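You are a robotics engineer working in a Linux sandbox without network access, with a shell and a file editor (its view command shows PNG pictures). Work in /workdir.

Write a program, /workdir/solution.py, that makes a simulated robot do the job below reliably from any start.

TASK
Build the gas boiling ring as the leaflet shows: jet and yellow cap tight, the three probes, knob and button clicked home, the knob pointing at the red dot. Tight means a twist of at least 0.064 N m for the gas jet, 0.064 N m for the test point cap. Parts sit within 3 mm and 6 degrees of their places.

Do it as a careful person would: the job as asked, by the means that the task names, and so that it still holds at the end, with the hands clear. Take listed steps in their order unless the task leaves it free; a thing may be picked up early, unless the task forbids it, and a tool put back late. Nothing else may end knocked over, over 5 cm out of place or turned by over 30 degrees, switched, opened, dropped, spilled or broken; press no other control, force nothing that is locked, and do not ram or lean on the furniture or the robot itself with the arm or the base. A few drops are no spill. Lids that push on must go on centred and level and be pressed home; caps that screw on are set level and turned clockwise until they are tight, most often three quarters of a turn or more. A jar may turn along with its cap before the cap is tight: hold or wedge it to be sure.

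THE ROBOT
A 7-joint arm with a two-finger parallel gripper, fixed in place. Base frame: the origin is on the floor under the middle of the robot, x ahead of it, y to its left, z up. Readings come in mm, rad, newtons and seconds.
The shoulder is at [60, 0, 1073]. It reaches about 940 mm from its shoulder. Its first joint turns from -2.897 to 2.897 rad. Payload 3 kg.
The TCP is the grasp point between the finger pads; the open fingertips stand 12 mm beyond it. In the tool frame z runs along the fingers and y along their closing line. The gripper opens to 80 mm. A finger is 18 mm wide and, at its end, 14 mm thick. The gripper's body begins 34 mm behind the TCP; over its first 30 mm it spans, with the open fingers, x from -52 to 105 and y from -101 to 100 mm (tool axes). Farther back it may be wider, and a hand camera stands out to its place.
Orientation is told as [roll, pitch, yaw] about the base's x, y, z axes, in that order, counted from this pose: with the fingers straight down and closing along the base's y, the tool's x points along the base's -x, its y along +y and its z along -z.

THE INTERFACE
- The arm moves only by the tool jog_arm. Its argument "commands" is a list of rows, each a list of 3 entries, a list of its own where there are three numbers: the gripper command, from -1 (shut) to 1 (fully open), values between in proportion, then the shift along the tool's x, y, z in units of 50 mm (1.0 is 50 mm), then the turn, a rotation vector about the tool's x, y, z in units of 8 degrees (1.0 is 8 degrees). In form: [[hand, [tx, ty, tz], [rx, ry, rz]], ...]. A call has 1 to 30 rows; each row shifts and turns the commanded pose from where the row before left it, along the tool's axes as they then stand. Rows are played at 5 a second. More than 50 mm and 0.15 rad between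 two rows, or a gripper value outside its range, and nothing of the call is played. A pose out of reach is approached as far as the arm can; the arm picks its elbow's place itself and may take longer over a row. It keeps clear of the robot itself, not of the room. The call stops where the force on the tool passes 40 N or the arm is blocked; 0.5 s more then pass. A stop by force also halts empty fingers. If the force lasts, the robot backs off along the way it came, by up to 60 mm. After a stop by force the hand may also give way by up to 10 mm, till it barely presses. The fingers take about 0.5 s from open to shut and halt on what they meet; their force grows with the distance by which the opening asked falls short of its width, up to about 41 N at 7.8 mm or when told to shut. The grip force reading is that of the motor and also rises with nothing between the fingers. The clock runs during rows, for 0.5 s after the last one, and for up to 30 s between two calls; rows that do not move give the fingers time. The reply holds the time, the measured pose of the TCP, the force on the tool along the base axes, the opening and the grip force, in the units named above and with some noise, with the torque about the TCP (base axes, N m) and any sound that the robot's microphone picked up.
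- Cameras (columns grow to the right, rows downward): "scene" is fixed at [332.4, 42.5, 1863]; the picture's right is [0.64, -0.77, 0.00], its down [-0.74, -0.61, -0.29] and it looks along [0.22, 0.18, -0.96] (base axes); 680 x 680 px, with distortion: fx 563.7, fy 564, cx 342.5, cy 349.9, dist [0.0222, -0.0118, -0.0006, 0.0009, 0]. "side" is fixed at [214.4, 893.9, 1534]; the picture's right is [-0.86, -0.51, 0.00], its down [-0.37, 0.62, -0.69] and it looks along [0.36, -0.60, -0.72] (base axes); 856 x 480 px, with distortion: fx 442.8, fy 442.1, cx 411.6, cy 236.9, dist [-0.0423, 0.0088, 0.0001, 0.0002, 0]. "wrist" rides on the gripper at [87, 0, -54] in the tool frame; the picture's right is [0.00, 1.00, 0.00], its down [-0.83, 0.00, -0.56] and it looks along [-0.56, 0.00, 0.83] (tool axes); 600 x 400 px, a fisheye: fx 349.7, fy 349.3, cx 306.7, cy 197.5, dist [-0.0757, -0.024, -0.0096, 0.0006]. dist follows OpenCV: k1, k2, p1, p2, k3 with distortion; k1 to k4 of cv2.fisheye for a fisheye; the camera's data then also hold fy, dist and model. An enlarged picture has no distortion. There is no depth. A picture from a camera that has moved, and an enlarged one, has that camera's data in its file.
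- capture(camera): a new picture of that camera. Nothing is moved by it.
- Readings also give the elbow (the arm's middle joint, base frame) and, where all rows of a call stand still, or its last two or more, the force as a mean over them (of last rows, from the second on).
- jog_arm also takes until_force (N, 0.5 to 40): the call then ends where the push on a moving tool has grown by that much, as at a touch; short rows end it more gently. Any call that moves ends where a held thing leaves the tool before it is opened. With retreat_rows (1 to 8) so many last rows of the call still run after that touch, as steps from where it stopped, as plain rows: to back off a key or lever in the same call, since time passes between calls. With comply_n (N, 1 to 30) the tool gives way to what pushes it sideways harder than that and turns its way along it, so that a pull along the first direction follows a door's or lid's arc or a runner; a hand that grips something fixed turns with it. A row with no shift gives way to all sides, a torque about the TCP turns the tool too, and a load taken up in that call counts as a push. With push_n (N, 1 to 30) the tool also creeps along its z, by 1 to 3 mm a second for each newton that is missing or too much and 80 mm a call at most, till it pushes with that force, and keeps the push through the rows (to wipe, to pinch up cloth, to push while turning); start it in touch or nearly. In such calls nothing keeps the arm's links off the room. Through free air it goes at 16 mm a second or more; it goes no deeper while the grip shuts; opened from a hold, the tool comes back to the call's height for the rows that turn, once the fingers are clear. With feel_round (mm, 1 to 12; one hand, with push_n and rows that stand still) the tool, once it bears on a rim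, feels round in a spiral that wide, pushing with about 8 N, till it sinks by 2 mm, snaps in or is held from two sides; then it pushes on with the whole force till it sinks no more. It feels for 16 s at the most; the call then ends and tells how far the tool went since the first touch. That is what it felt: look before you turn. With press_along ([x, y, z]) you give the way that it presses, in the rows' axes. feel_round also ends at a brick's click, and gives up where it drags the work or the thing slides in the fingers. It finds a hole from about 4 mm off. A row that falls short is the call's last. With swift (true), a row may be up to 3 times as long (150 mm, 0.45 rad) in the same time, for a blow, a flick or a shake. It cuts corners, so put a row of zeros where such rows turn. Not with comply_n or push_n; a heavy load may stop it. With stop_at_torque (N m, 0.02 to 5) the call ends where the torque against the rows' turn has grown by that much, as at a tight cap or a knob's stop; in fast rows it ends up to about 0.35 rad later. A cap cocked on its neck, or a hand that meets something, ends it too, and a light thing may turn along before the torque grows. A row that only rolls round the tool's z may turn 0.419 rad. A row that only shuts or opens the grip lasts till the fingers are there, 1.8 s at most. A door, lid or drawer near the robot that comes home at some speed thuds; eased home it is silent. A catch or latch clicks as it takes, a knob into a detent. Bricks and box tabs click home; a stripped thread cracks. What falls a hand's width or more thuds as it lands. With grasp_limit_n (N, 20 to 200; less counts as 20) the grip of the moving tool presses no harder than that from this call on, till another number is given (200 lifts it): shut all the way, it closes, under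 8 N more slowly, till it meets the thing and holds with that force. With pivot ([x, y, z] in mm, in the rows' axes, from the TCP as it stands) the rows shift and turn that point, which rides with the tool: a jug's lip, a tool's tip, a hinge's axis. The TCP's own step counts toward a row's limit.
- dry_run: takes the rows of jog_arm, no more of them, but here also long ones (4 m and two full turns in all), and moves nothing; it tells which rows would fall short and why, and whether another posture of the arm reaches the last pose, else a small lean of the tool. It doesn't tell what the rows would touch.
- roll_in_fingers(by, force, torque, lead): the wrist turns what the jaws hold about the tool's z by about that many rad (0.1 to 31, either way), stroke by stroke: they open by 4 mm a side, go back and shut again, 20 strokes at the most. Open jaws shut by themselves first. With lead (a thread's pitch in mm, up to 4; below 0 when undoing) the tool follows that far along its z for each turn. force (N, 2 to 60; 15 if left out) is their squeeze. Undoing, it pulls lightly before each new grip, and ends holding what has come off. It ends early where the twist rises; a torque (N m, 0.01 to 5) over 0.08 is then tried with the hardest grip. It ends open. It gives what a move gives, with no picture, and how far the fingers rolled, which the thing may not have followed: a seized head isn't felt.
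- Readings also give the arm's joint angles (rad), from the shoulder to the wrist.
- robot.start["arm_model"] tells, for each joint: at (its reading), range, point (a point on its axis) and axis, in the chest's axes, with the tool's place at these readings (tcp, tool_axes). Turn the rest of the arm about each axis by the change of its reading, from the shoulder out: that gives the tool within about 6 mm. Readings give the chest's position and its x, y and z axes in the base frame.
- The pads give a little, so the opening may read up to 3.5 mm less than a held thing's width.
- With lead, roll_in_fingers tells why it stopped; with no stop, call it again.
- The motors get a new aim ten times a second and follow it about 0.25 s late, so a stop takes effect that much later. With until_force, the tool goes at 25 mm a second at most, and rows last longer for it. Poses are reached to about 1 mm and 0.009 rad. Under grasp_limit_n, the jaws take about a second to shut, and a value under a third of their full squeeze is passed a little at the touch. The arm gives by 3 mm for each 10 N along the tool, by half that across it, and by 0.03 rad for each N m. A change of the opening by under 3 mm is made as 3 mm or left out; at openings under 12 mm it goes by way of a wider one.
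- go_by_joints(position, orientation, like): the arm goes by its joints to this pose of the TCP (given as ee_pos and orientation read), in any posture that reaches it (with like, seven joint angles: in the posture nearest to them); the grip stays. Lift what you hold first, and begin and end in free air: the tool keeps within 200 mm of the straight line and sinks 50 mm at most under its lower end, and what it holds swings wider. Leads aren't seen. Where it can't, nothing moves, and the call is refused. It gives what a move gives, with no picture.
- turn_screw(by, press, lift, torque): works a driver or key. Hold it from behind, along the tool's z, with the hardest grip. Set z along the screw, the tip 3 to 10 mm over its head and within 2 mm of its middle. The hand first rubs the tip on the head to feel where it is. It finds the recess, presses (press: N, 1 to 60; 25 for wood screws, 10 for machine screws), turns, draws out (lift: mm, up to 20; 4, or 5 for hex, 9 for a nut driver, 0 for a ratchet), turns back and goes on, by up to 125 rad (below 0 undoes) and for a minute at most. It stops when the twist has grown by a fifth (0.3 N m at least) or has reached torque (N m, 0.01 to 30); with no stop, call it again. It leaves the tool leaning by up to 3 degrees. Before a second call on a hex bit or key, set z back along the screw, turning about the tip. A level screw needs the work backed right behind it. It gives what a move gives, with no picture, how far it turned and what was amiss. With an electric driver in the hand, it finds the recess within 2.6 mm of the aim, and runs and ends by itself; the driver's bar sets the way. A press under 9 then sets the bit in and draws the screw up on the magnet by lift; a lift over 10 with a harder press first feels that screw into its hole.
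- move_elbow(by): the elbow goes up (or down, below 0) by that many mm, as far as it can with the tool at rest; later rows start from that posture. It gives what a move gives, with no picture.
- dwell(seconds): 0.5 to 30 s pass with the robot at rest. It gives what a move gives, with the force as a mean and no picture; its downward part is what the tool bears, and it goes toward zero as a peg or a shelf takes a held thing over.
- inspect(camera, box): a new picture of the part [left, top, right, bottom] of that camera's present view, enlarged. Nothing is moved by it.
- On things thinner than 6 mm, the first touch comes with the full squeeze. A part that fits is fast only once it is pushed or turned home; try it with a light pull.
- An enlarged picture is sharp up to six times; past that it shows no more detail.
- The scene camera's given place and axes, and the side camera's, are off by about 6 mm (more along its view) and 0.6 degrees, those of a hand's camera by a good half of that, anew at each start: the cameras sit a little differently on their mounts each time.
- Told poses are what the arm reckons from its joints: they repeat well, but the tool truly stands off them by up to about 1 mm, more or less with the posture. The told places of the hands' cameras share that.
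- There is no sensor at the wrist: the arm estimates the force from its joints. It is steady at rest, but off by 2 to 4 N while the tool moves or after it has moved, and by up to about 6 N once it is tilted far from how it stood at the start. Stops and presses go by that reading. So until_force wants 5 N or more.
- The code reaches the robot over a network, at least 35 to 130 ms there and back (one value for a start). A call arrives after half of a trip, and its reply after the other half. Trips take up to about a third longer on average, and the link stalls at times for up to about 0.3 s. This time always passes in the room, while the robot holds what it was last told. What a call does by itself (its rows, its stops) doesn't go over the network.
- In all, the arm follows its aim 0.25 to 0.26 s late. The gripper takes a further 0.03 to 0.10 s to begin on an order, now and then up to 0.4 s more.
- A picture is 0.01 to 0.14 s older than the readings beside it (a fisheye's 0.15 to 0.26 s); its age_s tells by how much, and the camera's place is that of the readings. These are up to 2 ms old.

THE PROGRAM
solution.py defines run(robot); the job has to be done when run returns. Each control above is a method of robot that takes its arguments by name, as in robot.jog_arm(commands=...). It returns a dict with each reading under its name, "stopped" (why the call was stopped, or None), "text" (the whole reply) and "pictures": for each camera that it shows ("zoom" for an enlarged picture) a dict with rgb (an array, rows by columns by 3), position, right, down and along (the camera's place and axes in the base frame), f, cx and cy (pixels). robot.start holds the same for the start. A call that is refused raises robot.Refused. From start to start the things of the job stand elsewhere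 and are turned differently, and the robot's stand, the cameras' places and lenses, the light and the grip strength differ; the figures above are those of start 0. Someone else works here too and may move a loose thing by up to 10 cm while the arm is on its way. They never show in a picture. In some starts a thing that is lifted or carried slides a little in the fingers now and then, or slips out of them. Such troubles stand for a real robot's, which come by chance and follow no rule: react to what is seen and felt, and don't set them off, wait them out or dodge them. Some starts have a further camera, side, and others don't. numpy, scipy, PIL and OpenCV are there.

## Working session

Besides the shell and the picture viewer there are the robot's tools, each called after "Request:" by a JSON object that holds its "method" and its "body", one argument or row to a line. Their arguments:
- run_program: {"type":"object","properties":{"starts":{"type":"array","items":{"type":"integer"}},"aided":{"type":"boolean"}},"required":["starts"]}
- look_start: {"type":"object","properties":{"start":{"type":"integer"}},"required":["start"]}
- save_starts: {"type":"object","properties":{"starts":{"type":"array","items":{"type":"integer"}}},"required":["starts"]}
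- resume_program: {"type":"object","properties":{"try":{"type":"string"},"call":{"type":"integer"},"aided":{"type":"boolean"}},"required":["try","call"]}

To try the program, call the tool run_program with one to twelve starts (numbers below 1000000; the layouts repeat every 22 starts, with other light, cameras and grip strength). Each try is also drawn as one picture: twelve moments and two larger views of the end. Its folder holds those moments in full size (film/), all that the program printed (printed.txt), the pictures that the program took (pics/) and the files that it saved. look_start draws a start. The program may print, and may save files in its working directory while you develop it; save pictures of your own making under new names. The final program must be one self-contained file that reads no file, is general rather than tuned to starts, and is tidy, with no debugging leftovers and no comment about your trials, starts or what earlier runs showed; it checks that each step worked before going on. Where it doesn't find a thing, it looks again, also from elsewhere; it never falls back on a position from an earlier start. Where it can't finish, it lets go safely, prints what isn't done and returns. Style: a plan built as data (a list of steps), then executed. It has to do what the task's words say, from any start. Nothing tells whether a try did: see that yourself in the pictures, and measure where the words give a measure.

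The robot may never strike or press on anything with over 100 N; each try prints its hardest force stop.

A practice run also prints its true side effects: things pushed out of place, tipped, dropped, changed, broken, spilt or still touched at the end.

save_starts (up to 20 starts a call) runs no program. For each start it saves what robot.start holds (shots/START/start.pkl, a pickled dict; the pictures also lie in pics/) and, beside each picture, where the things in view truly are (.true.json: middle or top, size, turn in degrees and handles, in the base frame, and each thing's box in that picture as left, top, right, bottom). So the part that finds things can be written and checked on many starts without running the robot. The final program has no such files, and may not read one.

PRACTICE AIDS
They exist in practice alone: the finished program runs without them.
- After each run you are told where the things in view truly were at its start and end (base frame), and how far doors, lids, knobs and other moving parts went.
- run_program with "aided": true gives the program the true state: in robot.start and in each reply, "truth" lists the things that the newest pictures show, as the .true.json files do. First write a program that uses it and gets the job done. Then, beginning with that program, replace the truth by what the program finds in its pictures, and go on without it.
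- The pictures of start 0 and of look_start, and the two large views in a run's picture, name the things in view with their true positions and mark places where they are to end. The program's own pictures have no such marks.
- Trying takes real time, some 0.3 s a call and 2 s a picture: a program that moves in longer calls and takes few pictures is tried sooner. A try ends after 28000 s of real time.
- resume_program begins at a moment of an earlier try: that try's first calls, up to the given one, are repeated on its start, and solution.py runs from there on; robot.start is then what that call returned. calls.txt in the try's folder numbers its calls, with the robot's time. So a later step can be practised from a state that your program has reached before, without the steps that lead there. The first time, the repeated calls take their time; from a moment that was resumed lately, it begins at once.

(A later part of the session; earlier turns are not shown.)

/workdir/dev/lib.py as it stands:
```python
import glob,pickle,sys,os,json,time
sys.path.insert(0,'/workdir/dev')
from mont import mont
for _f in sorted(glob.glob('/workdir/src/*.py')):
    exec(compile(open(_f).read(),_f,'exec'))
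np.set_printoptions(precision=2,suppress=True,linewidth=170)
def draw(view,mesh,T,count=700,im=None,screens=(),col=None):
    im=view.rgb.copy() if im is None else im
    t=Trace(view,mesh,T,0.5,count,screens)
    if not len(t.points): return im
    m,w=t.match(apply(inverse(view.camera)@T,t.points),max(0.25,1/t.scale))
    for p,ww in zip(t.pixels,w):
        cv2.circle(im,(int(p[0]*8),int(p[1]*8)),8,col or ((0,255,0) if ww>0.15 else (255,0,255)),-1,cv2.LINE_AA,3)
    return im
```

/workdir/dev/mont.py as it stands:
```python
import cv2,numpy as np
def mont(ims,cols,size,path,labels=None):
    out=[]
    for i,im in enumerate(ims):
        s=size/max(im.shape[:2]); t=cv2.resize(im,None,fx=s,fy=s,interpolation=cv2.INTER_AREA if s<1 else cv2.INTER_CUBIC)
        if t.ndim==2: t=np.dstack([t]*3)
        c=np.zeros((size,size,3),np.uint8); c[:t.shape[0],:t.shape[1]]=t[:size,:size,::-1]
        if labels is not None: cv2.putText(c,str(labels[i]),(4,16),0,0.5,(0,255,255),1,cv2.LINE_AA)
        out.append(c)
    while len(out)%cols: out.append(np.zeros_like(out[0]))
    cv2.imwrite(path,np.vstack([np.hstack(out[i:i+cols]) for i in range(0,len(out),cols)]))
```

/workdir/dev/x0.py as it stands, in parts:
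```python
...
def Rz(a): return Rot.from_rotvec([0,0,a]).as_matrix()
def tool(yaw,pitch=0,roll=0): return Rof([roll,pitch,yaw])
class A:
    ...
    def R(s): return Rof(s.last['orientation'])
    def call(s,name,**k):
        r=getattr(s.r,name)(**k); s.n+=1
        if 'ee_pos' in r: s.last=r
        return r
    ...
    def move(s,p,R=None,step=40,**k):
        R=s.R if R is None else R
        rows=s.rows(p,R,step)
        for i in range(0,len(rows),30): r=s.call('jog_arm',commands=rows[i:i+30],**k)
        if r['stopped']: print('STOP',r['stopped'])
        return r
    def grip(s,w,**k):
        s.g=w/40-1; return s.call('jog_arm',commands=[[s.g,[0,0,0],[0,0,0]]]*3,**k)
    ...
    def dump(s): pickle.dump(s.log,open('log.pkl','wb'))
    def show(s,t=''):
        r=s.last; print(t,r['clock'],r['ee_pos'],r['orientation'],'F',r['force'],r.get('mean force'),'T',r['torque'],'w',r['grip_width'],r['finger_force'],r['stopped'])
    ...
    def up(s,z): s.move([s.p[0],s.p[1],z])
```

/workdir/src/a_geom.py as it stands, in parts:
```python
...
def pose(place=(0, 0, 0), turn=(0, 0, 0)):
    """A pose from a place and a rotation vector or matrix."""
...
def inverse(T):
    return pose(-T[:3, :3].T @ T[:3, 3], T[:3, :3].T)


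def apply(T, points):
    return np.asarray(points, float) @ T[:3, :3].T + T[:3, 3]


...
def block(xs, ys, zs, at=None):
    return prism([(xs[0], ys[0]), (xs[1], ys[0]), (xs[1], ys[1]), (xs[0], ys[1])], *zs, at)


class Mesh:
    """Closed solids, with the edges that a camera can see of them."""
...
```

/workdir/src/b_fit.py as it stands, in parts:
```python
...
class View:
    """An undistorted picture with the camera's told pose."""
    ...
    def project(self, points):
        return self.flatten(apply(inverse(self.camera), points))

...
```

View /workdir/v/a.png

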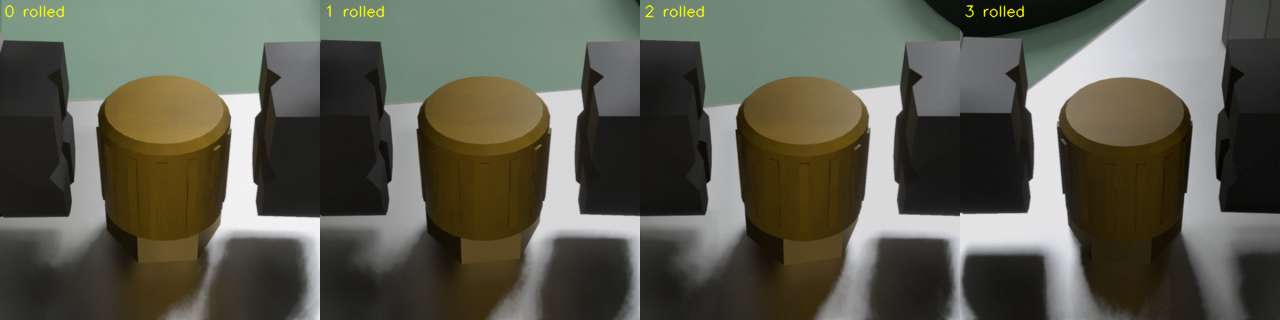

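```bash
cd /workdir
cat > dev/e6.py <<'E'
def run(robot):
    a=A(robot)
    def fix(cam,X,rad,name):
        p=robot.start['pictures'][cam]; d=(np.array(X)-p['position'])@np.array([p['right'],p['down'],p['along']]).T
        uv=d[:2]/d[2]*p['f']+[p['cx'],p['cy']]; h=rad/d[2]*p['f']; H,W=p['rgb'].shape[:2]
        r=a.call('inspect',camera=cam,box=[int(max(0,uv[0]-h)),int(max(0,uv[1]-h)),int(min(W,uv[0]+h)),int(min(H,uv[1]+h))])
        a.log.append(dict(name=name,n=a.n,p=a.p,R=a.R,pic=r['pictures']['zoom']))
    a.move([a.p[0],a.p[1],1100])
    fix('scene',[548,182,810],250,'base'); fix('side',[548,182,810],250,'base');fix('scene',[850,130,850],330,'leaf'); fix('side',[850,130,850],330,'leaf')
    for rows in ([[1,[-8,0,0],[0,0,0]],[1,[-8,0,0],[0,0,0]]],[[1,[0,0,0],[0,0,10]],[1,[0,0,0],[0,0,10]],[1,[0,0,0],[0,0,10]]],[[1,[0,1,0],[0,0,0]]],[[1,[7,0,3],[0,0,0]]]):
        print(robot.dry_run(commands=rows))
    a.move([500,200,1100],tool(0.0))
    a.move([620,260,1100],tool(0,-1.45)); 
    for k in range(4):
        a.show(); fix('scene',a.p-a.R[:,2]*90,150,'hand')
        a.move(a.p,a.R@Rz([np.pi/2,-np.pi*0.5,-np.pi*0.5,0][k]))
        if k==1: a.move(a.p,a.R@Rz(-np.pi/2))
    a.move(a.p,a.R@Rz(np.pi/2));a.move(a.p,a.R@Rz(np.pi/2))
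    a.move([560,260,1100],tool(0,0))
    for yaw in (0,np.pi/2,np.pi):
        a.move([480,-50,1000],tool(yaw)); fix('side',a.p-a.R[:,2]*90,170,'hand')
    a.dump()
E
cat dev/x0.py dev/e6.py > solution.py
```

```text
(no output)
```

Request:
{"method": "run_program", "body": {
  "starts": [3]
}}

```text
start 3: the program ran to its end; ended at 43 s after 29 calls; force stops 0; side effects: none; picture: runs/011_start3/film.png
truly, at the start (base frame, mm): gas boiling ring middle [548.0, 182.0, 788.0], turned -93.0 degrees; spill ring middle [613.0, 466.0, 757.0], turned 118.0 degrees; burner body middle [467.0, 709.0, 762.0], turned -117.0 degrees; flame ring middle [394.0, 525.0, 757.0], turned -33.0 degrees; burner cap middle [378.0, 359.0, 752.0], turned 111.0 degrees; pan rest middle [622.0, -6.0, 787.0], turned 1.0 degrees; pan rest middle [623.0, -66.0, 787.0], turned 1.0 degrees; pan rest middle [624.0, -126.0, 787.0], turned 1.0 degrees; pan rest middle [625.0, -186.0, 787.0], turned 1.0 degrees; knob bezel middle [443.0, -13.0, 752.0], turned -89.0 degrees; gas jet middle [525.0, -287.0, 747.0], turned 63.0 degrees; igniter middle [524.0, -67.0, 774.0], turned -89.0 degrees; thermocouple middle [525.0, -122.0, 776.0], turned -89.0 degrees; pilot burner middle [523.0, -12.0, 773.0], turned -89.0 degrees; gas knob middle [379.0, -56.0, 762.0], turned -171.0 degrees; spark button middle [482.0, -117.0, 756.0], turned 136.0 degrees
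truly, at the end (base frame, mm): gas boiling ring middle [548.0, 182.0, 788.0], turned -93.0 degrees; spill ring middle [613.0, 466.0, 757.0], turned 118.0 degrees; burner body middle [467.0, 709.0, 762.0], turned -117.0 degrees; flame ring middle [394.0, 525.0, 757.0], turned -33.0 degrees; burner cap middle [378.0, 359.0, 752.0], turned 111.0 degrees; pan rest middle [622.0, -6.0, 787.0], turned 1.0 degrees; pan rest middle [623.0, -66.0, 787.0], turned 1.0 degrees; pan rest middle [624.0, -126.0, 787.0], turned 1.0 degrees; pan rest middle [625.0, -186.0, 787.0], turned 1.0 degrees; knob bezel middle [443.0, -13.0, 752.0], turned -89.0 degrees; gas jet middle [525.0, -287.0, 747.0], turned 63.0 degrees; igniter middle [524.0, -67.0, 774.0], turned -89.0 degrees; thermocouple middle [525.0, -122.0, 776.0], turned -89.0 degrees; pilot burner middle [523.0, -12.0, 773.0], turned -89.0 degrees; gas knob middle [379.0, -56.0, 762.0], turned -171.0 degrees; spark button middle [482.0, -117.0, 756.0], turned 136.0 degrees
{'stopped': None, 'text': 'would fall short: row 1, 2 (row 1: the arm is stretched; short by 88.0 mm and 0.0 rad; no clear posture reaches the last pose from here)', 'would fall short': 'row 1, 2 (row 1: the arm is stretched; short by 88.0 mm and 0.0 rad; no clear posture reaches the last pose from here)', 'pictures': {}}
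{'stopped': None, 'text': 'would fall short: row 3 (row 3: joint 2, 7 at its end (1 is at the shoulder); short by 0.0 mm and 0.82 rad; another posture of the arm reaches the last pose)', 'would fall short': 'row 3 (row 3: joint 2, 7 at its end (1 is at the shoulder); short by 0.0 mm and 0.82 rad; another posture of the arm reaches the last pose)', 'pictures': {}}
{'stopped': None, 'text': 'every row is in reach', 'every row is in reach': '', 'pictures': {}}
{'stopped': None, 'text': 'would fall short: row 1 (row 1: joint 2, 4 at its end (1 is at the shoulder); short by 75.0 mm and 0.0 rad; no clear posture reaches the last pose from here; it does with the tool turned by [0.192, 0.192, 0.0] rad about the base axes)', 'would fall short': 'row 1 (row 1: joint 2, 4 at its end (1 is at the shoulder); short by 75.0 mm and 0.0 rad; no clear posture reaches the last pose from here; it does with the tool turned by [0.192, 0.192, 0.0] rad about the base axes)', 'pictures': {}}
 9.7 [620.0, 260.0, 1099.9] [-0.001, -1.45, 0.0] F [-2.1, 0.8, 0.7] None T [0.13, 0.28, -0.07] w 80.0 0.0 None
 13.1 [619.7, 260.1, 1100.1] [1.445, 0.003, -1.576] F [-1.8, 2.3, 0.0] None T [0.13, 0.24, -0.21] w 80.0 0.1 None
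 19.6 [619.8, 259.7, 1099.8] [-1.454, 0.004, 1.567] F [-2.4, 0.5, -0.2] None T [0.18, 0.12, 0.05] w 80.0 0.1 None
 22.8 [619.3, 261.8, 1100.9] [-0.957, 1.346, 2.155] F [-2.4, 0.4, -0.3] None T [0.14, 0.39, 0.04] w 80.0 0.2 None
```

```bash
cd /workdir; cat > /tmp/m.py <<'E'
import sys;sys.path.insert(0,'dev')
from lib import *
L=pickle.load(open('runs/011_start3/log.pkl','rb'))
ims=[]
for l in L:
    v=View(l['pic']); im=v.rgb.copy()
    if l['name']=='hand':
        T=pose(l['p'],l['R'])
        for S,c in ((block((-31,31),(-101,101),(-126,-34)),(255,0,0)),(block((-52,105),(-101,101),(-64,-34)),(0,0,255))):
            m=Mesh(S); uv=v.project(apply(T,m.corners))
            for i,j in m.edges: cv2.line(im,tuple(uv[i].astype(int)),tuple(uv[j].astype(int)),c,1,cv2.LINE_AA)
    ims.append(im)
mont(ims[2:],5,400,'v/a.png',[l['name'] for l in L[2:]])
E
python3 /tmp/m.py
```

```text
(no output)
```

View /workdir/v/a.png

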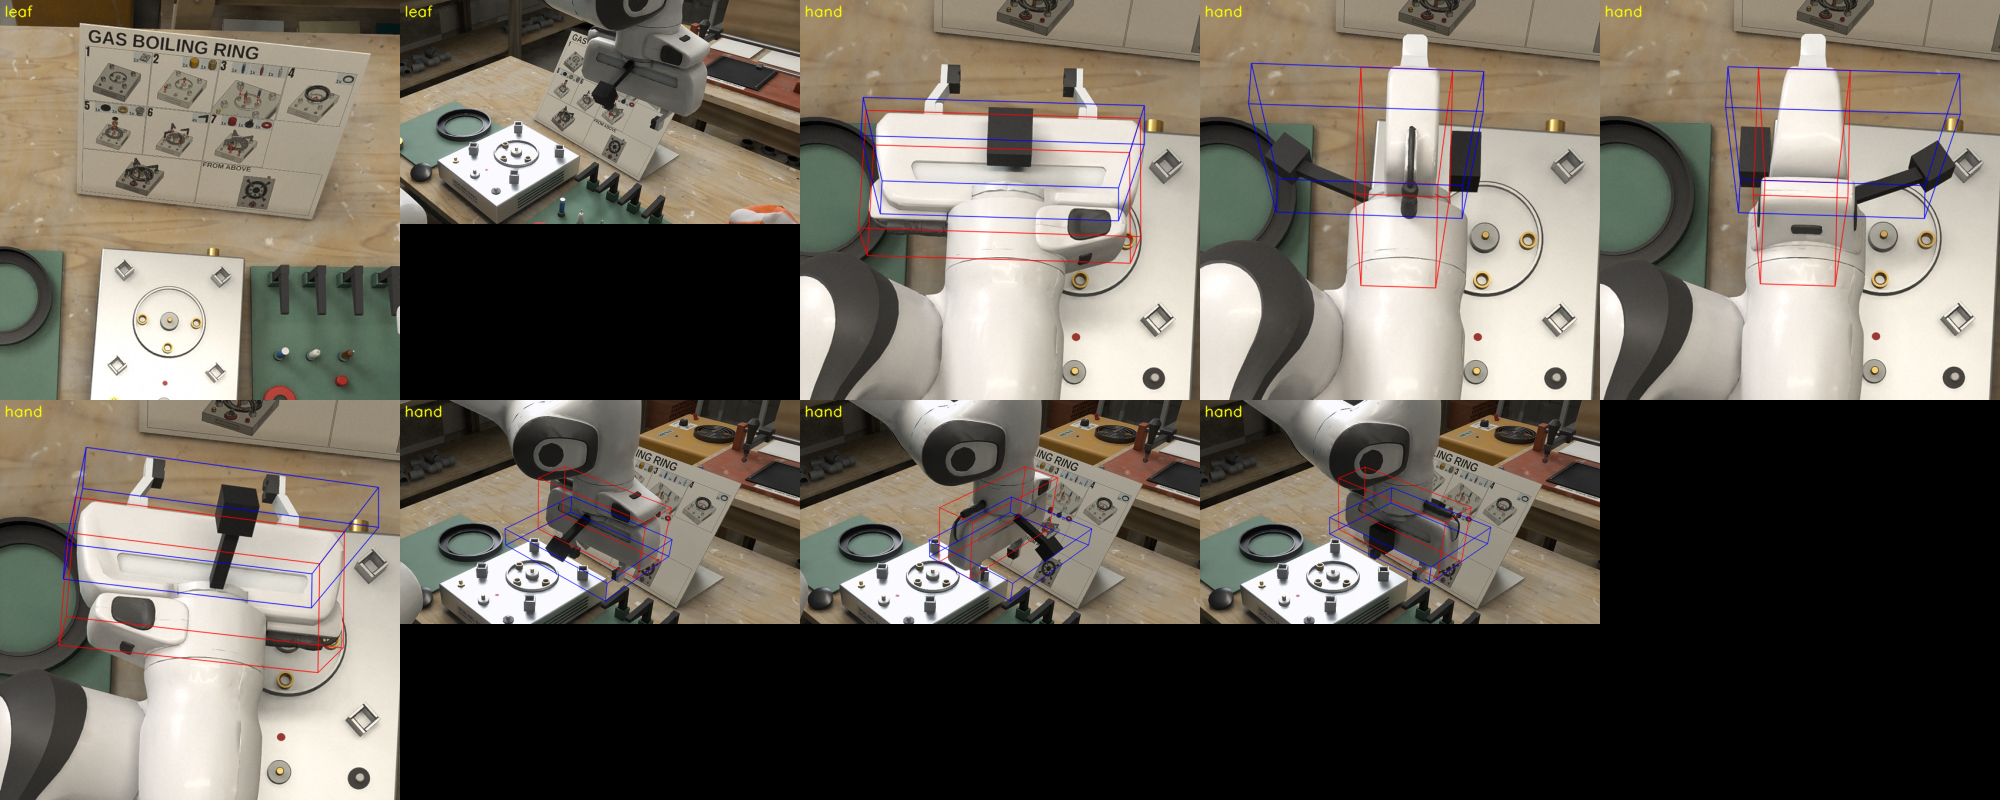

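```bash
cd /workdir; cat > dev/e7.py <<'E'
def run(robot):
    a=A(robot)
    a.move([460,-330,900],tool(0)); a.grip(20); a.move([460,-330,900],tool(np.pi/2))
    for th in (0,30,45,55,65,75,0,-25,-35,-45,-60):
        R=tool(np.pi/2,-np.radians(th))
        a.move([460,-330,880],R)
        h0=20 if -26<th<46 else 55 if th>0 else 75
        a.move([460,-330,740+h0+5],R); a.move([460,-330,740],R,step=3,until_force=5); a.call('dwell',seconds=0.5)
        print(th,round(a.p[2]-740,1),a.last['force'],a.last['torque'],a.last['joint angles'])
        a.up(880)
E
cat dev/x0.py dev/e7.py > solution.py; sed -i "s/if r\['stopped'\]: print('STOP',r\['stopped'\])/if r['stopped'] and 'until_force' not in k: print('STOP',r['stopped'])/" solution.py dev/x0.py
cat > /tmp/m.py <<'E'
import sys;sys.path.insert(0,'dev')
from lib import *
L=pickle.load(open('runs/011_start3/log.pkl','rb'))
ims=[]
for k,ax in((5,0),(6,0),(4,1)):
    l=L[k]; v=View(l['pic']); T=pose(l['p'],l['R'])
    g=np.mgrid[20:-220:-0.4,-120:120:0.4]; P=np.zeros(g[0].shape+(3,)); P[...,ax]=g[1]; P[...,2]=g[0]
    uv=v.project(apply(T,P)).astype(np.float32); im=cv2.remap(v.rgb,uv,None,cv2.INTER_CUBIC)
    for x in range(-120,121,20): cv2.line(im,(int((x+120)/.4),0),(int((x+120)/.4),600),(0,200,255) if x else (255,0,0),1)
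    for y in range(-220,21,20): cv2.line(im,(0,int((20-y)/.4)),(600,int((20-y)/.4)),(0,200,255) if y else (255,0,0),1)
    ims.append(im); print(apply(inverse(T),v.eye))
mont(ims,3,600,'v/a.png')
E
python3 /tmp/m.py
```

```text
[   4.04  784.58 -399.41]
[   0.95 -788.44 -392.46]
[-786.74    2.8  -395.79]
```

Request:
{"method": "run_program", "body": {
  "starts": [3]
}}

```text
start 3: the program ran to its end; ended at 90 s after 58 calls; force stops 3, the hardest at 42 N; side effects: none; picture: runs/012_start3/film.png
truly, at the start (base frame, mm): gas boiling ring middle [548.0, 182.0, 788.0], turned -93.0 degrees; spill ring middle [613.0, 466.0, 757.0], turned 118.0 degrees; burner body middle [467.0, 709.0, 762.0], turned -117.0 degrees; flame ring middle [394.0, 525.0, 757.0], turned -33.0 degrees; burner cap middle [378.0, 359.0, 752.0], turned 111.0 degrees; pan rest middle [622.0, -6.0, 787.0], turned 1.0 degrees; pan rest middle [623.0, -66.0, 787.0], turned 1.0 degrees; pan rest middle [624.0, -126.0, 787.0], turned 1.0 degrees; pan rest middle [625.0, -186.0, 787.0], turned 1.0 degrees; knob bezel middle [443.0, -13.0, 752.0], turned -89.0 degrees; gas jet middle [525.0, -287.0, 747.0], turned 63.0 degrees; igniter middle [524.0, -67.0, 774.0], turned -89.0 degrees; thermocouple middle [525.0, -122.0, 776.0], turned -89.0 degrees; pilot burner middle [523.0, -12.0, 773.0], turned -89.0 degrees; gas knob middle [379.0, -56.0, 762.0], turned -171.0 degrees; spark button middle [482.0, -117.0, 756.0], turned 136.0 degrees
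truly, at the end (base frame, mm): gas boiling ring middle [548.0, 182.0, 788.0], turned -93.0 degrees; spill ring middle [613.0, 466.0, 757.0], turned 118.0 degrees; burner body middle [467.0, 709.0, 762.0], turned -117.0 degrees; flame ring middle [394.0, 525.0, 757.0], turned -33.0 degrees; burner cap middle [378.0, 359.0, 752.0], turned 111.0 degrees; pan rest middle [622.0, -6.0, 787.0], turned 1.0 degrees; pan rest middle [623.0, -66.0, 787.0], turned 1.0 degrees; pan rest middle [624.0, -126.0, 787.0], turned 1.0 degrees; pan rest middle [625.0, -186.0, 787.0], turned 1.0 degrees; knob bezel middle [443.0, -13.0, 752.0], turned -89.0 degrees; gas jet middle [525.0, -287.0, 747.0], turned 63.0 degrees; igniter middle [524.0, -67.0, 774.0], turned -89.0 degrees; thermocouple middle [525.0, -122.0, 776.0], turned -89.0 degrees; pilot burner middle [523.0, -12.0, 773.0], turned -89.0 degrees; gas knob middle [379.0, -56.0, 762.0], turned -171.0 degrees; spark button middle [482.0, -117.0, 756.0], turned 136.0 degrees
0 12.7 [-0.2, 0.4, 1.0] [0.13, -0.1, 0.21] [-0.365, 0.572, -0.264, 2.269, 0.431, 0.34, -2.567]
30 15.4 [-0.6, 0.1, -0.6] [0.22, -0.03, 0.01] [-0.518, 0.686, -0.279, 1.967, 0.651, 1.019, -2.829]
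STOP stopped in row 3: the force on the tool passed its limit at 40 N (the readings are from after the stop); the commanded pose is now the measured one
45 33.3 [-1.6, 1.2, -0.4] [0.02, 0.03, -0.05] [-0.618, 0.768, -0.264, 1.789, 0.668, 1.36, -2.848]
55 50.3 [-1.7, -0.9, -1.4] [0.36, 0.0, -0.06] [-0.689, 0.826, -0.237, 1.676, 0.682, 1.569, -2.838]
STOP stopped in row 3: the force on the tool passed its limit at 42 N (the readings are from after the stop); the commanded pose is now the measured one
65 69.8 [-2.3, 1.0, -1.0] [0.11, 0.05, -0.2] [-0.761, 0.894, -0.202, 1.548, 0.7, 1.78, -2.812]
STOP stopped in row 3: the force on the tool passed its limit at 40 N (the readings are from after the stop); the commanded pose is now the measured one
75 87.5 [-1.5, 0.3, -2.7] [0.49, 0.27, -0.21] [-0.84, 0.969, -0.147, 1.433, 0.723, 1.965, -2.765]
0 12.6 [-0.7, -0.9, -0.2] [0.18, 0.04, 0.24] [-0.415, 0.565, -0.223, 2.272, 0.365, 0.333, -2.522]
-25 15.2 [-0.1, -0.3, 0.5] [-0.01, -0.07, 0.13] [0.007, 0.677, -0.656, 2.381, -0.531, -0.023, -1.532]
-35 15.7 [0.1, 1.4, 1.1] [0.07, -0.08, 0.27] [0.281, 0.857, -0.915, 2.356, -0.855, -0.099, -1.059]
-45 15.3 [0.3, 1.8, 1.7] [-0.09, -0.08, 0.47] [0.497, 1.084, -1.077, 2.325, -1.038, -0.134, -0.672]
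-60 22.8 [0.4, 1.7, 2.3] [0.06, 0.09, 0.43] [0.684, 1.272, -1.138, 2.306, -1.196, -0.005, -0.318]
```

View /workdir/v/a.png

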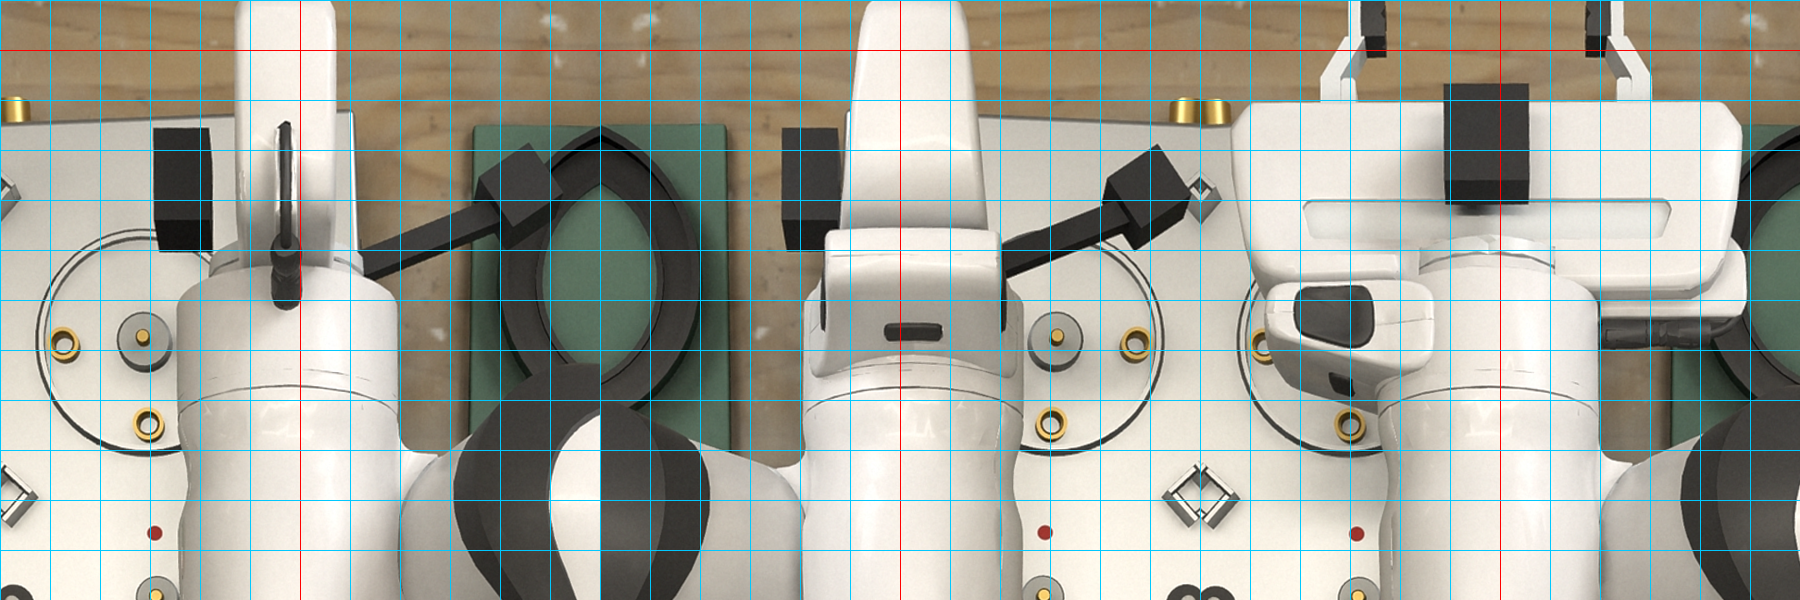

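```bash
cd /workdir; ls; cat src/a_geom.py; cat src/b_fit.py
```

```text
dev
pics
runs
shots
solution.py
src
start0
v
"""Builds the gas boiling ring as its leaflet shows."""
import itertools
from dataclasses import dataclass, field

import cv2
import numpy as np
from scipy import ndimage
from scipy.spatial.transform import Rotation

# ---------------------------------------------------------------- poses (4 x 4, mm)

X, Y, Z = np.eye(3)


def unit(v):
    v = np.asarray(v, float)
    return v / (np.linalg.norm(v, axis=-1, keepdims=True) + 1e-12)


def pose(place=(0, 0, 0), turn=(0, 0, 0)):
    """A pose from a place and a rotation vector or matrix."""
    T = np.eye(4)
    turn = np.asarray(turn, float)
    T[:3, :3] = turn if turn.ndim == 2 else cv2.Rodrigues(turn)[0]
    T[:3, 3] = place
    return T


def spin(axis, angle):
    return pose(turn=np.asarray(axis, float) * angle)


def inverse(T):
    return pose(-T[:3, :3].T @ T[:3, 3], T[:3, :3].T)


def apply(T, points):
    return np.asarray(points, float) @ T[:3, :3].T + T[:3, 3]


def shifted(T, by):
    return pose(by) @ T


def rotvec(T):
    return Rotation.from_matrix(T[:3, :3]).as_rotvec()


def angle_between(a, b):
    return float(np.arccos(np.clip(unit(a) @ unit(b), -1, 1)))


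def wrapped(angle, period=2 * np.pi):
    return (angle + period / 2) % period - period / 2


def heading(v):
    return float(np.arctan2(v[1], v[0]))


def level(angle):
    return np.array([np.cos(angle), np.sin(angle), 0.0])


def swing(a, b):
    """The shortest turn that takes direction a to direction b."""
    axis = np.cross(a, b)
    if np.linalg.norm(axis) < 1e-9:
        axis = np.cross(a, X if abs(unit(a)[0]) < 0.9 else Y)
    return spin(unit(axis), angle_between(a, b))


# ---------------------------------------------------------------- solids and their visible edges

def lathe(profile, sides=32, at=None):
    """A solid of revolution from (radius, height) corners that run anticlockwise."""
    angles = 2 * np.pi * np.arange(sides) / sides
    corners, rings = [], []
    for r, z in profile:
        count = sides if r > 0 else 1
        rings.append([len(corners) + i % count for i in range(sides)])
        corners += [(r * np.cos(a), r * np.sin(a), z) for a in angles[:count]]
    faces = []
    for low, high in zip(rings, rings[1:] + rings[:1]):
        for i in range(sides):
            j = (i + 1) % sides
            face = list(dict.fromkeys([low[i], low[j], high[j], high[i]]))
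            if len(face) > 2:
                faces.append(face)
    return apply(np.eye(4) if at is None else at, corners), faces


def peg(radius, low, high, bevel=0.0, sides=32, at=None):
    top = [(radius, high - bevel), (radius - bevel, high)] if bevel else [(radius, high)]
    return lathe([(0, low), (radius, low), *top, (0, high)], sides, at)


def prism(outline, low, high, at=None):
    """A convex anticlockwise outline drawn out along z."""
    n = len(outline)
    corners = [(x, y, z) for z in (low, high) for x, y in outline]
    faces = [list(range(n))[::-1], list(range(n, 2 * n))]
    faces += [[i, (i + 1) % n, n + (i + 1) % n, n + i] for i in range(n)]
    return apply(np.eye(4) if at is None else at, corners), faces


def block(xs, ys, zs, at=None):
    return prism([(xs[0], ys[0]), (xs[1], ys[0]), (xs[1], ys[1]), (xs[0], ys[1])], *zs, at)


class Mesh:
    """Closed solids, with the edges that a camera can see of them."""

    def __init__(self, *solids):
        triangles, normals, edges, first = [], [], {}, 0
        for corners, faces in solids:
            for face in faces:
                a, b, c = corners[face[:3]]
                normals.append(unit(np.cross(b - a, c - a)))
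                face = [first + i for i in face]
                triangles += [(face[0], i, j, len(normals) - 1) for i, j in zip(face[1:], face[2:])]
                for i, j in zip(face, face[1:] + face[:1]):
                    edges.setdefault((min(i, j), max(i, j)), []).append(len(normals) - 1)
            first += len(corners)
        self.corners = np.vstack([corners for corners, _ in solids])
        normals, triangles = np.array(normals), np.array(triangles)
        self.triangles, self.facing = triangles[:, :3], normals[triangles[:, 3]]
        sides = normals[np.array(list(edges.values()))]
        bend = np.sum(sides[:, 0] * sides[:, 1], axis=1)
        bent = bend < 0.9999
        self.edges, self.sides, self.sharp = np.array(list(edges))[bent], sides[bent], bend[bent] < 0.87

    def hides(self, eye, points):
        """Which of the points lie behind the solids, seen from the eye."""
        corners = self.corners[self.triangles] - eye
        front = np.sum(corners[:, 0] * self.facing, axis=1) < -1e-6
        corners, facing, rays = corners[front], self.facing[front], points - eye
        hidden = np.zeros(len(points), bool)
        if not len(points) or not len(corners):
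            return hidden
        walls = np.cross(corners, np.roll(corners, -1, axis=1)).astype(np.float32)
        i, j = np.nonzero((rays.astype(np.float32) @ walls[:, 0].T <= 0)
                          & (rays.astype(np.float32) @ walls[:, 1].T <= 0))
        keep = np.sum(rays[i] * walls[j, 2], axis=1) <= 0
        i, j = i[keep], j[keep]
        share = np.sum(corners[j, 0] * facing[j], axis=1) / (np.sum(rays[i] * facing[j], axis=1) - 1e-12)
        hidden[i[(share > 0) & ((1 - share) * np.linalg.norm(rays[i], axis=1) > 0.4)]] = True
        return hidden

    def outline(self, eye, spacing):
        """Points on the visible edges: the edge's two corners, the share along it, and if it is a rim."""
        a, b = self.corners[self.edges[:, 0]], self.corners[self.edges[:, 1]]
        front = np.einsum('eij,ej->ei', self.sides, eye - a) > 0
        rim = front[:, 0] != front[:, 1]
        shown = np.nonzero(rim | (self.sharp & front.any(axis=1)))[0]
        lengths = np.linalg.norm(np.cross(b - a, unit(eye - a))[shown], axis=1)
        ends = np.cumsum(lengths)
        marks = np.arange(spacing / 2, ends[-1], spacing)
        which = np.searchsorted(ends, marks)
        share = 1 - (ends[which] - marks) / lengths[which]
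        which = shown[which]
        seen = ~self.hides(eye, a[which] + share[:, None] * (b - a)[which])
        return self.edges[which[seen]], share[seen], rim[which[seen]]

    def along(self, edges, share):
        a, b = self.corners[edges[:, 0]], self.corners[edges[:, 1]]
        return a + share[:, None] * (b - a), unit(b - a)


# ---------------------------------------------------------------- pictures and edge fitting

class View:
    """An undistorted picture with the camera's told pose."""

    def __init__(self, picture, mount=None, tool=None, opening=None):
        self.rgb = np.ascontiguousarray(picture['rgb'])
        self.f, self.middle = picture['f'], np.array([picture['cx'], picture['cy']])
        axes = np.array([picture['right'], picture['down'], picture['along']], float).T
        self.told = pose(picture['position'], Rotation.from_matrix(axes).as_matrix())
        self.camera = self.told if mount is None else self.told @ mount
        self.tool, self.opening = tool, opening
        self.size = np.array(self.rgb.shape[1::-1])
        self._smooth = {}

    @property
    def eye(self):
        return self.camera[:3, 3]

    def flatten(self, points):
        return points[..., :2] / np.maximum(points[..., 2:], 1e-3) * self.f + self.middle

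    def project(self, points):
        return self.flatten(apply(inverse(self.camera), points))

    def rays(self, pixels):
        flat = (np.asarray(pixels, float) - self.middle) / self.f
        return unit(np.concatenate([flat, np.ones_like(flat[..., :1])], axis=-1)) @ self.camera[:3, :3].T

    def on_plane(self, pixels, height):
        rays = self.rays(pixels)
        return self.eye + rays * (height - self.eye[2]) / np.minimum(rays[..., 2:], -1e-3)

    def scale(self, point):
        """Pixels to a mm at that point."""
        return self.f / max(apply(inverse(self.camera), point)[2], 1.0)

    def inside(self, pixels, margin=0.0):
        return np.all((pixels >= margin) & (pixels <= self.size - 1 - margin), axis=-1)

    def smooth(self, sigma):
        """The picture blurred, on a scale that gives dark and light parts a like contrast."""
        sigma = round(2 ** (round(2 * np.log2(sigma)) / 2), 2)
        if sigma not in self._smooth:
            tones = cv2.GaussianBlur(self.rgb.astype(np.float32), (0, 0), sigma)
            self._smooth[sigma] = 20 * np.sqrt(tones + 8)
        return self._smooth[sigma]

    def sample(self, pixels, sigma=1.0):
        pixels = np.atleast_2d(pixels).astype(np.float32)
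        grid = pixels.reshape(len(pixels), -1, 2)
        out = cv2.remap(self.smooth(sigma), grid, None, cv2.INTER_LINEAR, borderMode=cv2.BORDER_REPLICATE)
        return out.reshape(*pixels.shape[:-1], 3)

    def colours(self, pixels):
        return (self.sample(pixels, 1.4) / 20) ** 2 - 8


class Trace:
    """A mesh's visible edges in one view, each with the picture's edges that cross its normal."""

    def __init__(self, view, mesh, T, reach, count, screens=(), only=None):
        self.view = view
        eye = apply(inverse(T), view.eye)
        corners = view.project(apply(T, mesh.corners))
        low, high = np.clip(corners.min(0), 0, view.size), np.clip(corners.max(0), 0, view.size)
        focus = view.eye + view.rays((low + high) / 2) * np.linalg.norm(eye - mesh.corners.mean(0))
        self.scale = view.scale(focus)
        spacing = max(5 * np.linalg.norm(high - low) / count, 2.0) / self.scale
        edges, share, rim = mesh.outline(eye, spacing)
        points, tangents = mesh.along(edges, share)
        world = apply(T, points)
        pixels = view.project(world)
        keep = view.inside(pixels, 4) & (apply(inverse(view.camera), world)[:, 2] > 10)
        if only is not None:
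            keep &= only(points)
        for screen, S in screens:
            keep[keep] = ~screen.hides(apply(inverse(S), view.eye), apply(inverse(S), world[keep]))
        self.shown = keep.mean() if len(keep) else 0.0
        self.edges, self.share, self.rim = edges[keep], share[keep], rim[keep]
        self.points, self.pixels = points[keep], pixels[keep]
        way = unit(view.project(apply(T, self.points + 0.1 * tangents[keep])) - self.pixels)
        self.normals = way[:, ::-1] * [1, -1]
        self._search(way, reach * self.scale)

    def _search(self, way, reach):
        step = max(reach / 14, 0.7)
        half = int(max(reach / step, 4)) + 2
        if not len(way):
            self.offsets = self.strength = np.zeros((0, 2 * half - 3))
            return
        across = np.arange(-half, half + 1) * step
        sigma = max(0.9 * step, 1.0)
        grid = (self.pixels[:, None, None] + across[None, :, None, None] * self.normals[:, None, None]
                + np.array([-2.0, 0, 2.0])[None, None, :, None] * sigma * way[:, None, None])
        tones = self.view.sample(grid, sigma)
        slope = np.linalg.norm((tones[:, 2:] - tones[:, :-2]).mean(axis=2), axis=-1) / (2 * step)
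        drift = np.linalg.norm(tones[:, 2:-2, 2] - tones[:, 2:-2, 0], axis=-1) / (4 * sigma)
        a, b, c = slope[:, :-2], slope[:, 1:-1], slope[:, 2:]
        contrast = np.maximum(b - 1.2 * drift, 0) * np.hypot(sigma, 1.2) * 1.45
        peak = (b > a) & (b >= c) & (contrast > 3.5)
        self.offsets = across[2:-2] + step * 0.5 * (a - c) / np.minimum(a - 2 * b + c, -1e-6)
        self.strength = np.where(peak, contrast / (contrast + 12), 0)

    def match(self, seen, tolerance):
        """The misses (mm) of the points, given in camera axes, and the weight of each."""
        moved = self.slide(seen)
        miss = moved[:, None] - self.offsets / self.scale
        worth = self.strength / (1 + (miss / tolerance) ** 2)
        best = np.argmax(worth, axis=1)[:, None]
        miss = np.take_along_axis(miss, best, 1)[:, 0]
        return miss, np.take_along_axis(self.strength, best, 1)[:, 0] / (1 + (miss / tolerance) ** 2) ** 2

    def slide(self, seen):
        return np.sum((self.view.flatten(seen) - self.pixels) * self.normals, axis=1) / self.scale


def adjust(traces, seen, values, spread, reach, centre=0.0, rounds=5):
    """Robust least squares: seen(values) gives each trace's points in its camera's axes."""
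    values, spread = np.array(values, float), np.array(spread, float)
    nudges = np.diag(np.minimum(spread * 1e-2, 1e-3))
    now = seen(values)
    moved = np.concatenate([t.slide(p) for t, p in zip(traces, now)])
    slopes = np.array([(np.concatenate([t.slide(p) for t, p in zip(traces, seen(values + d))]) - moved) / d.sum()
                       for d in nudges]).T
    for tolerance in reach * np.geomspace(0.7, 0.25, rounds):
        pairs = [t.match(p, max(tolerance, 0.6 / t.scale)) for t, p in zip(traces, now)]
        miss, weight = (np.concatenate(part) for part in zip(*pairs))
        weight = weight / (reach * 0.8) ** 2
        normal = slopes.T @ (slopes * weight[:, None]) + np.diag(spread ** -2)
        values -= np.linalg.solve(normal, slopes.T @ (miss * weight) + (values - centre) / spread ** 2)
        now = seen(values)
    return values
```

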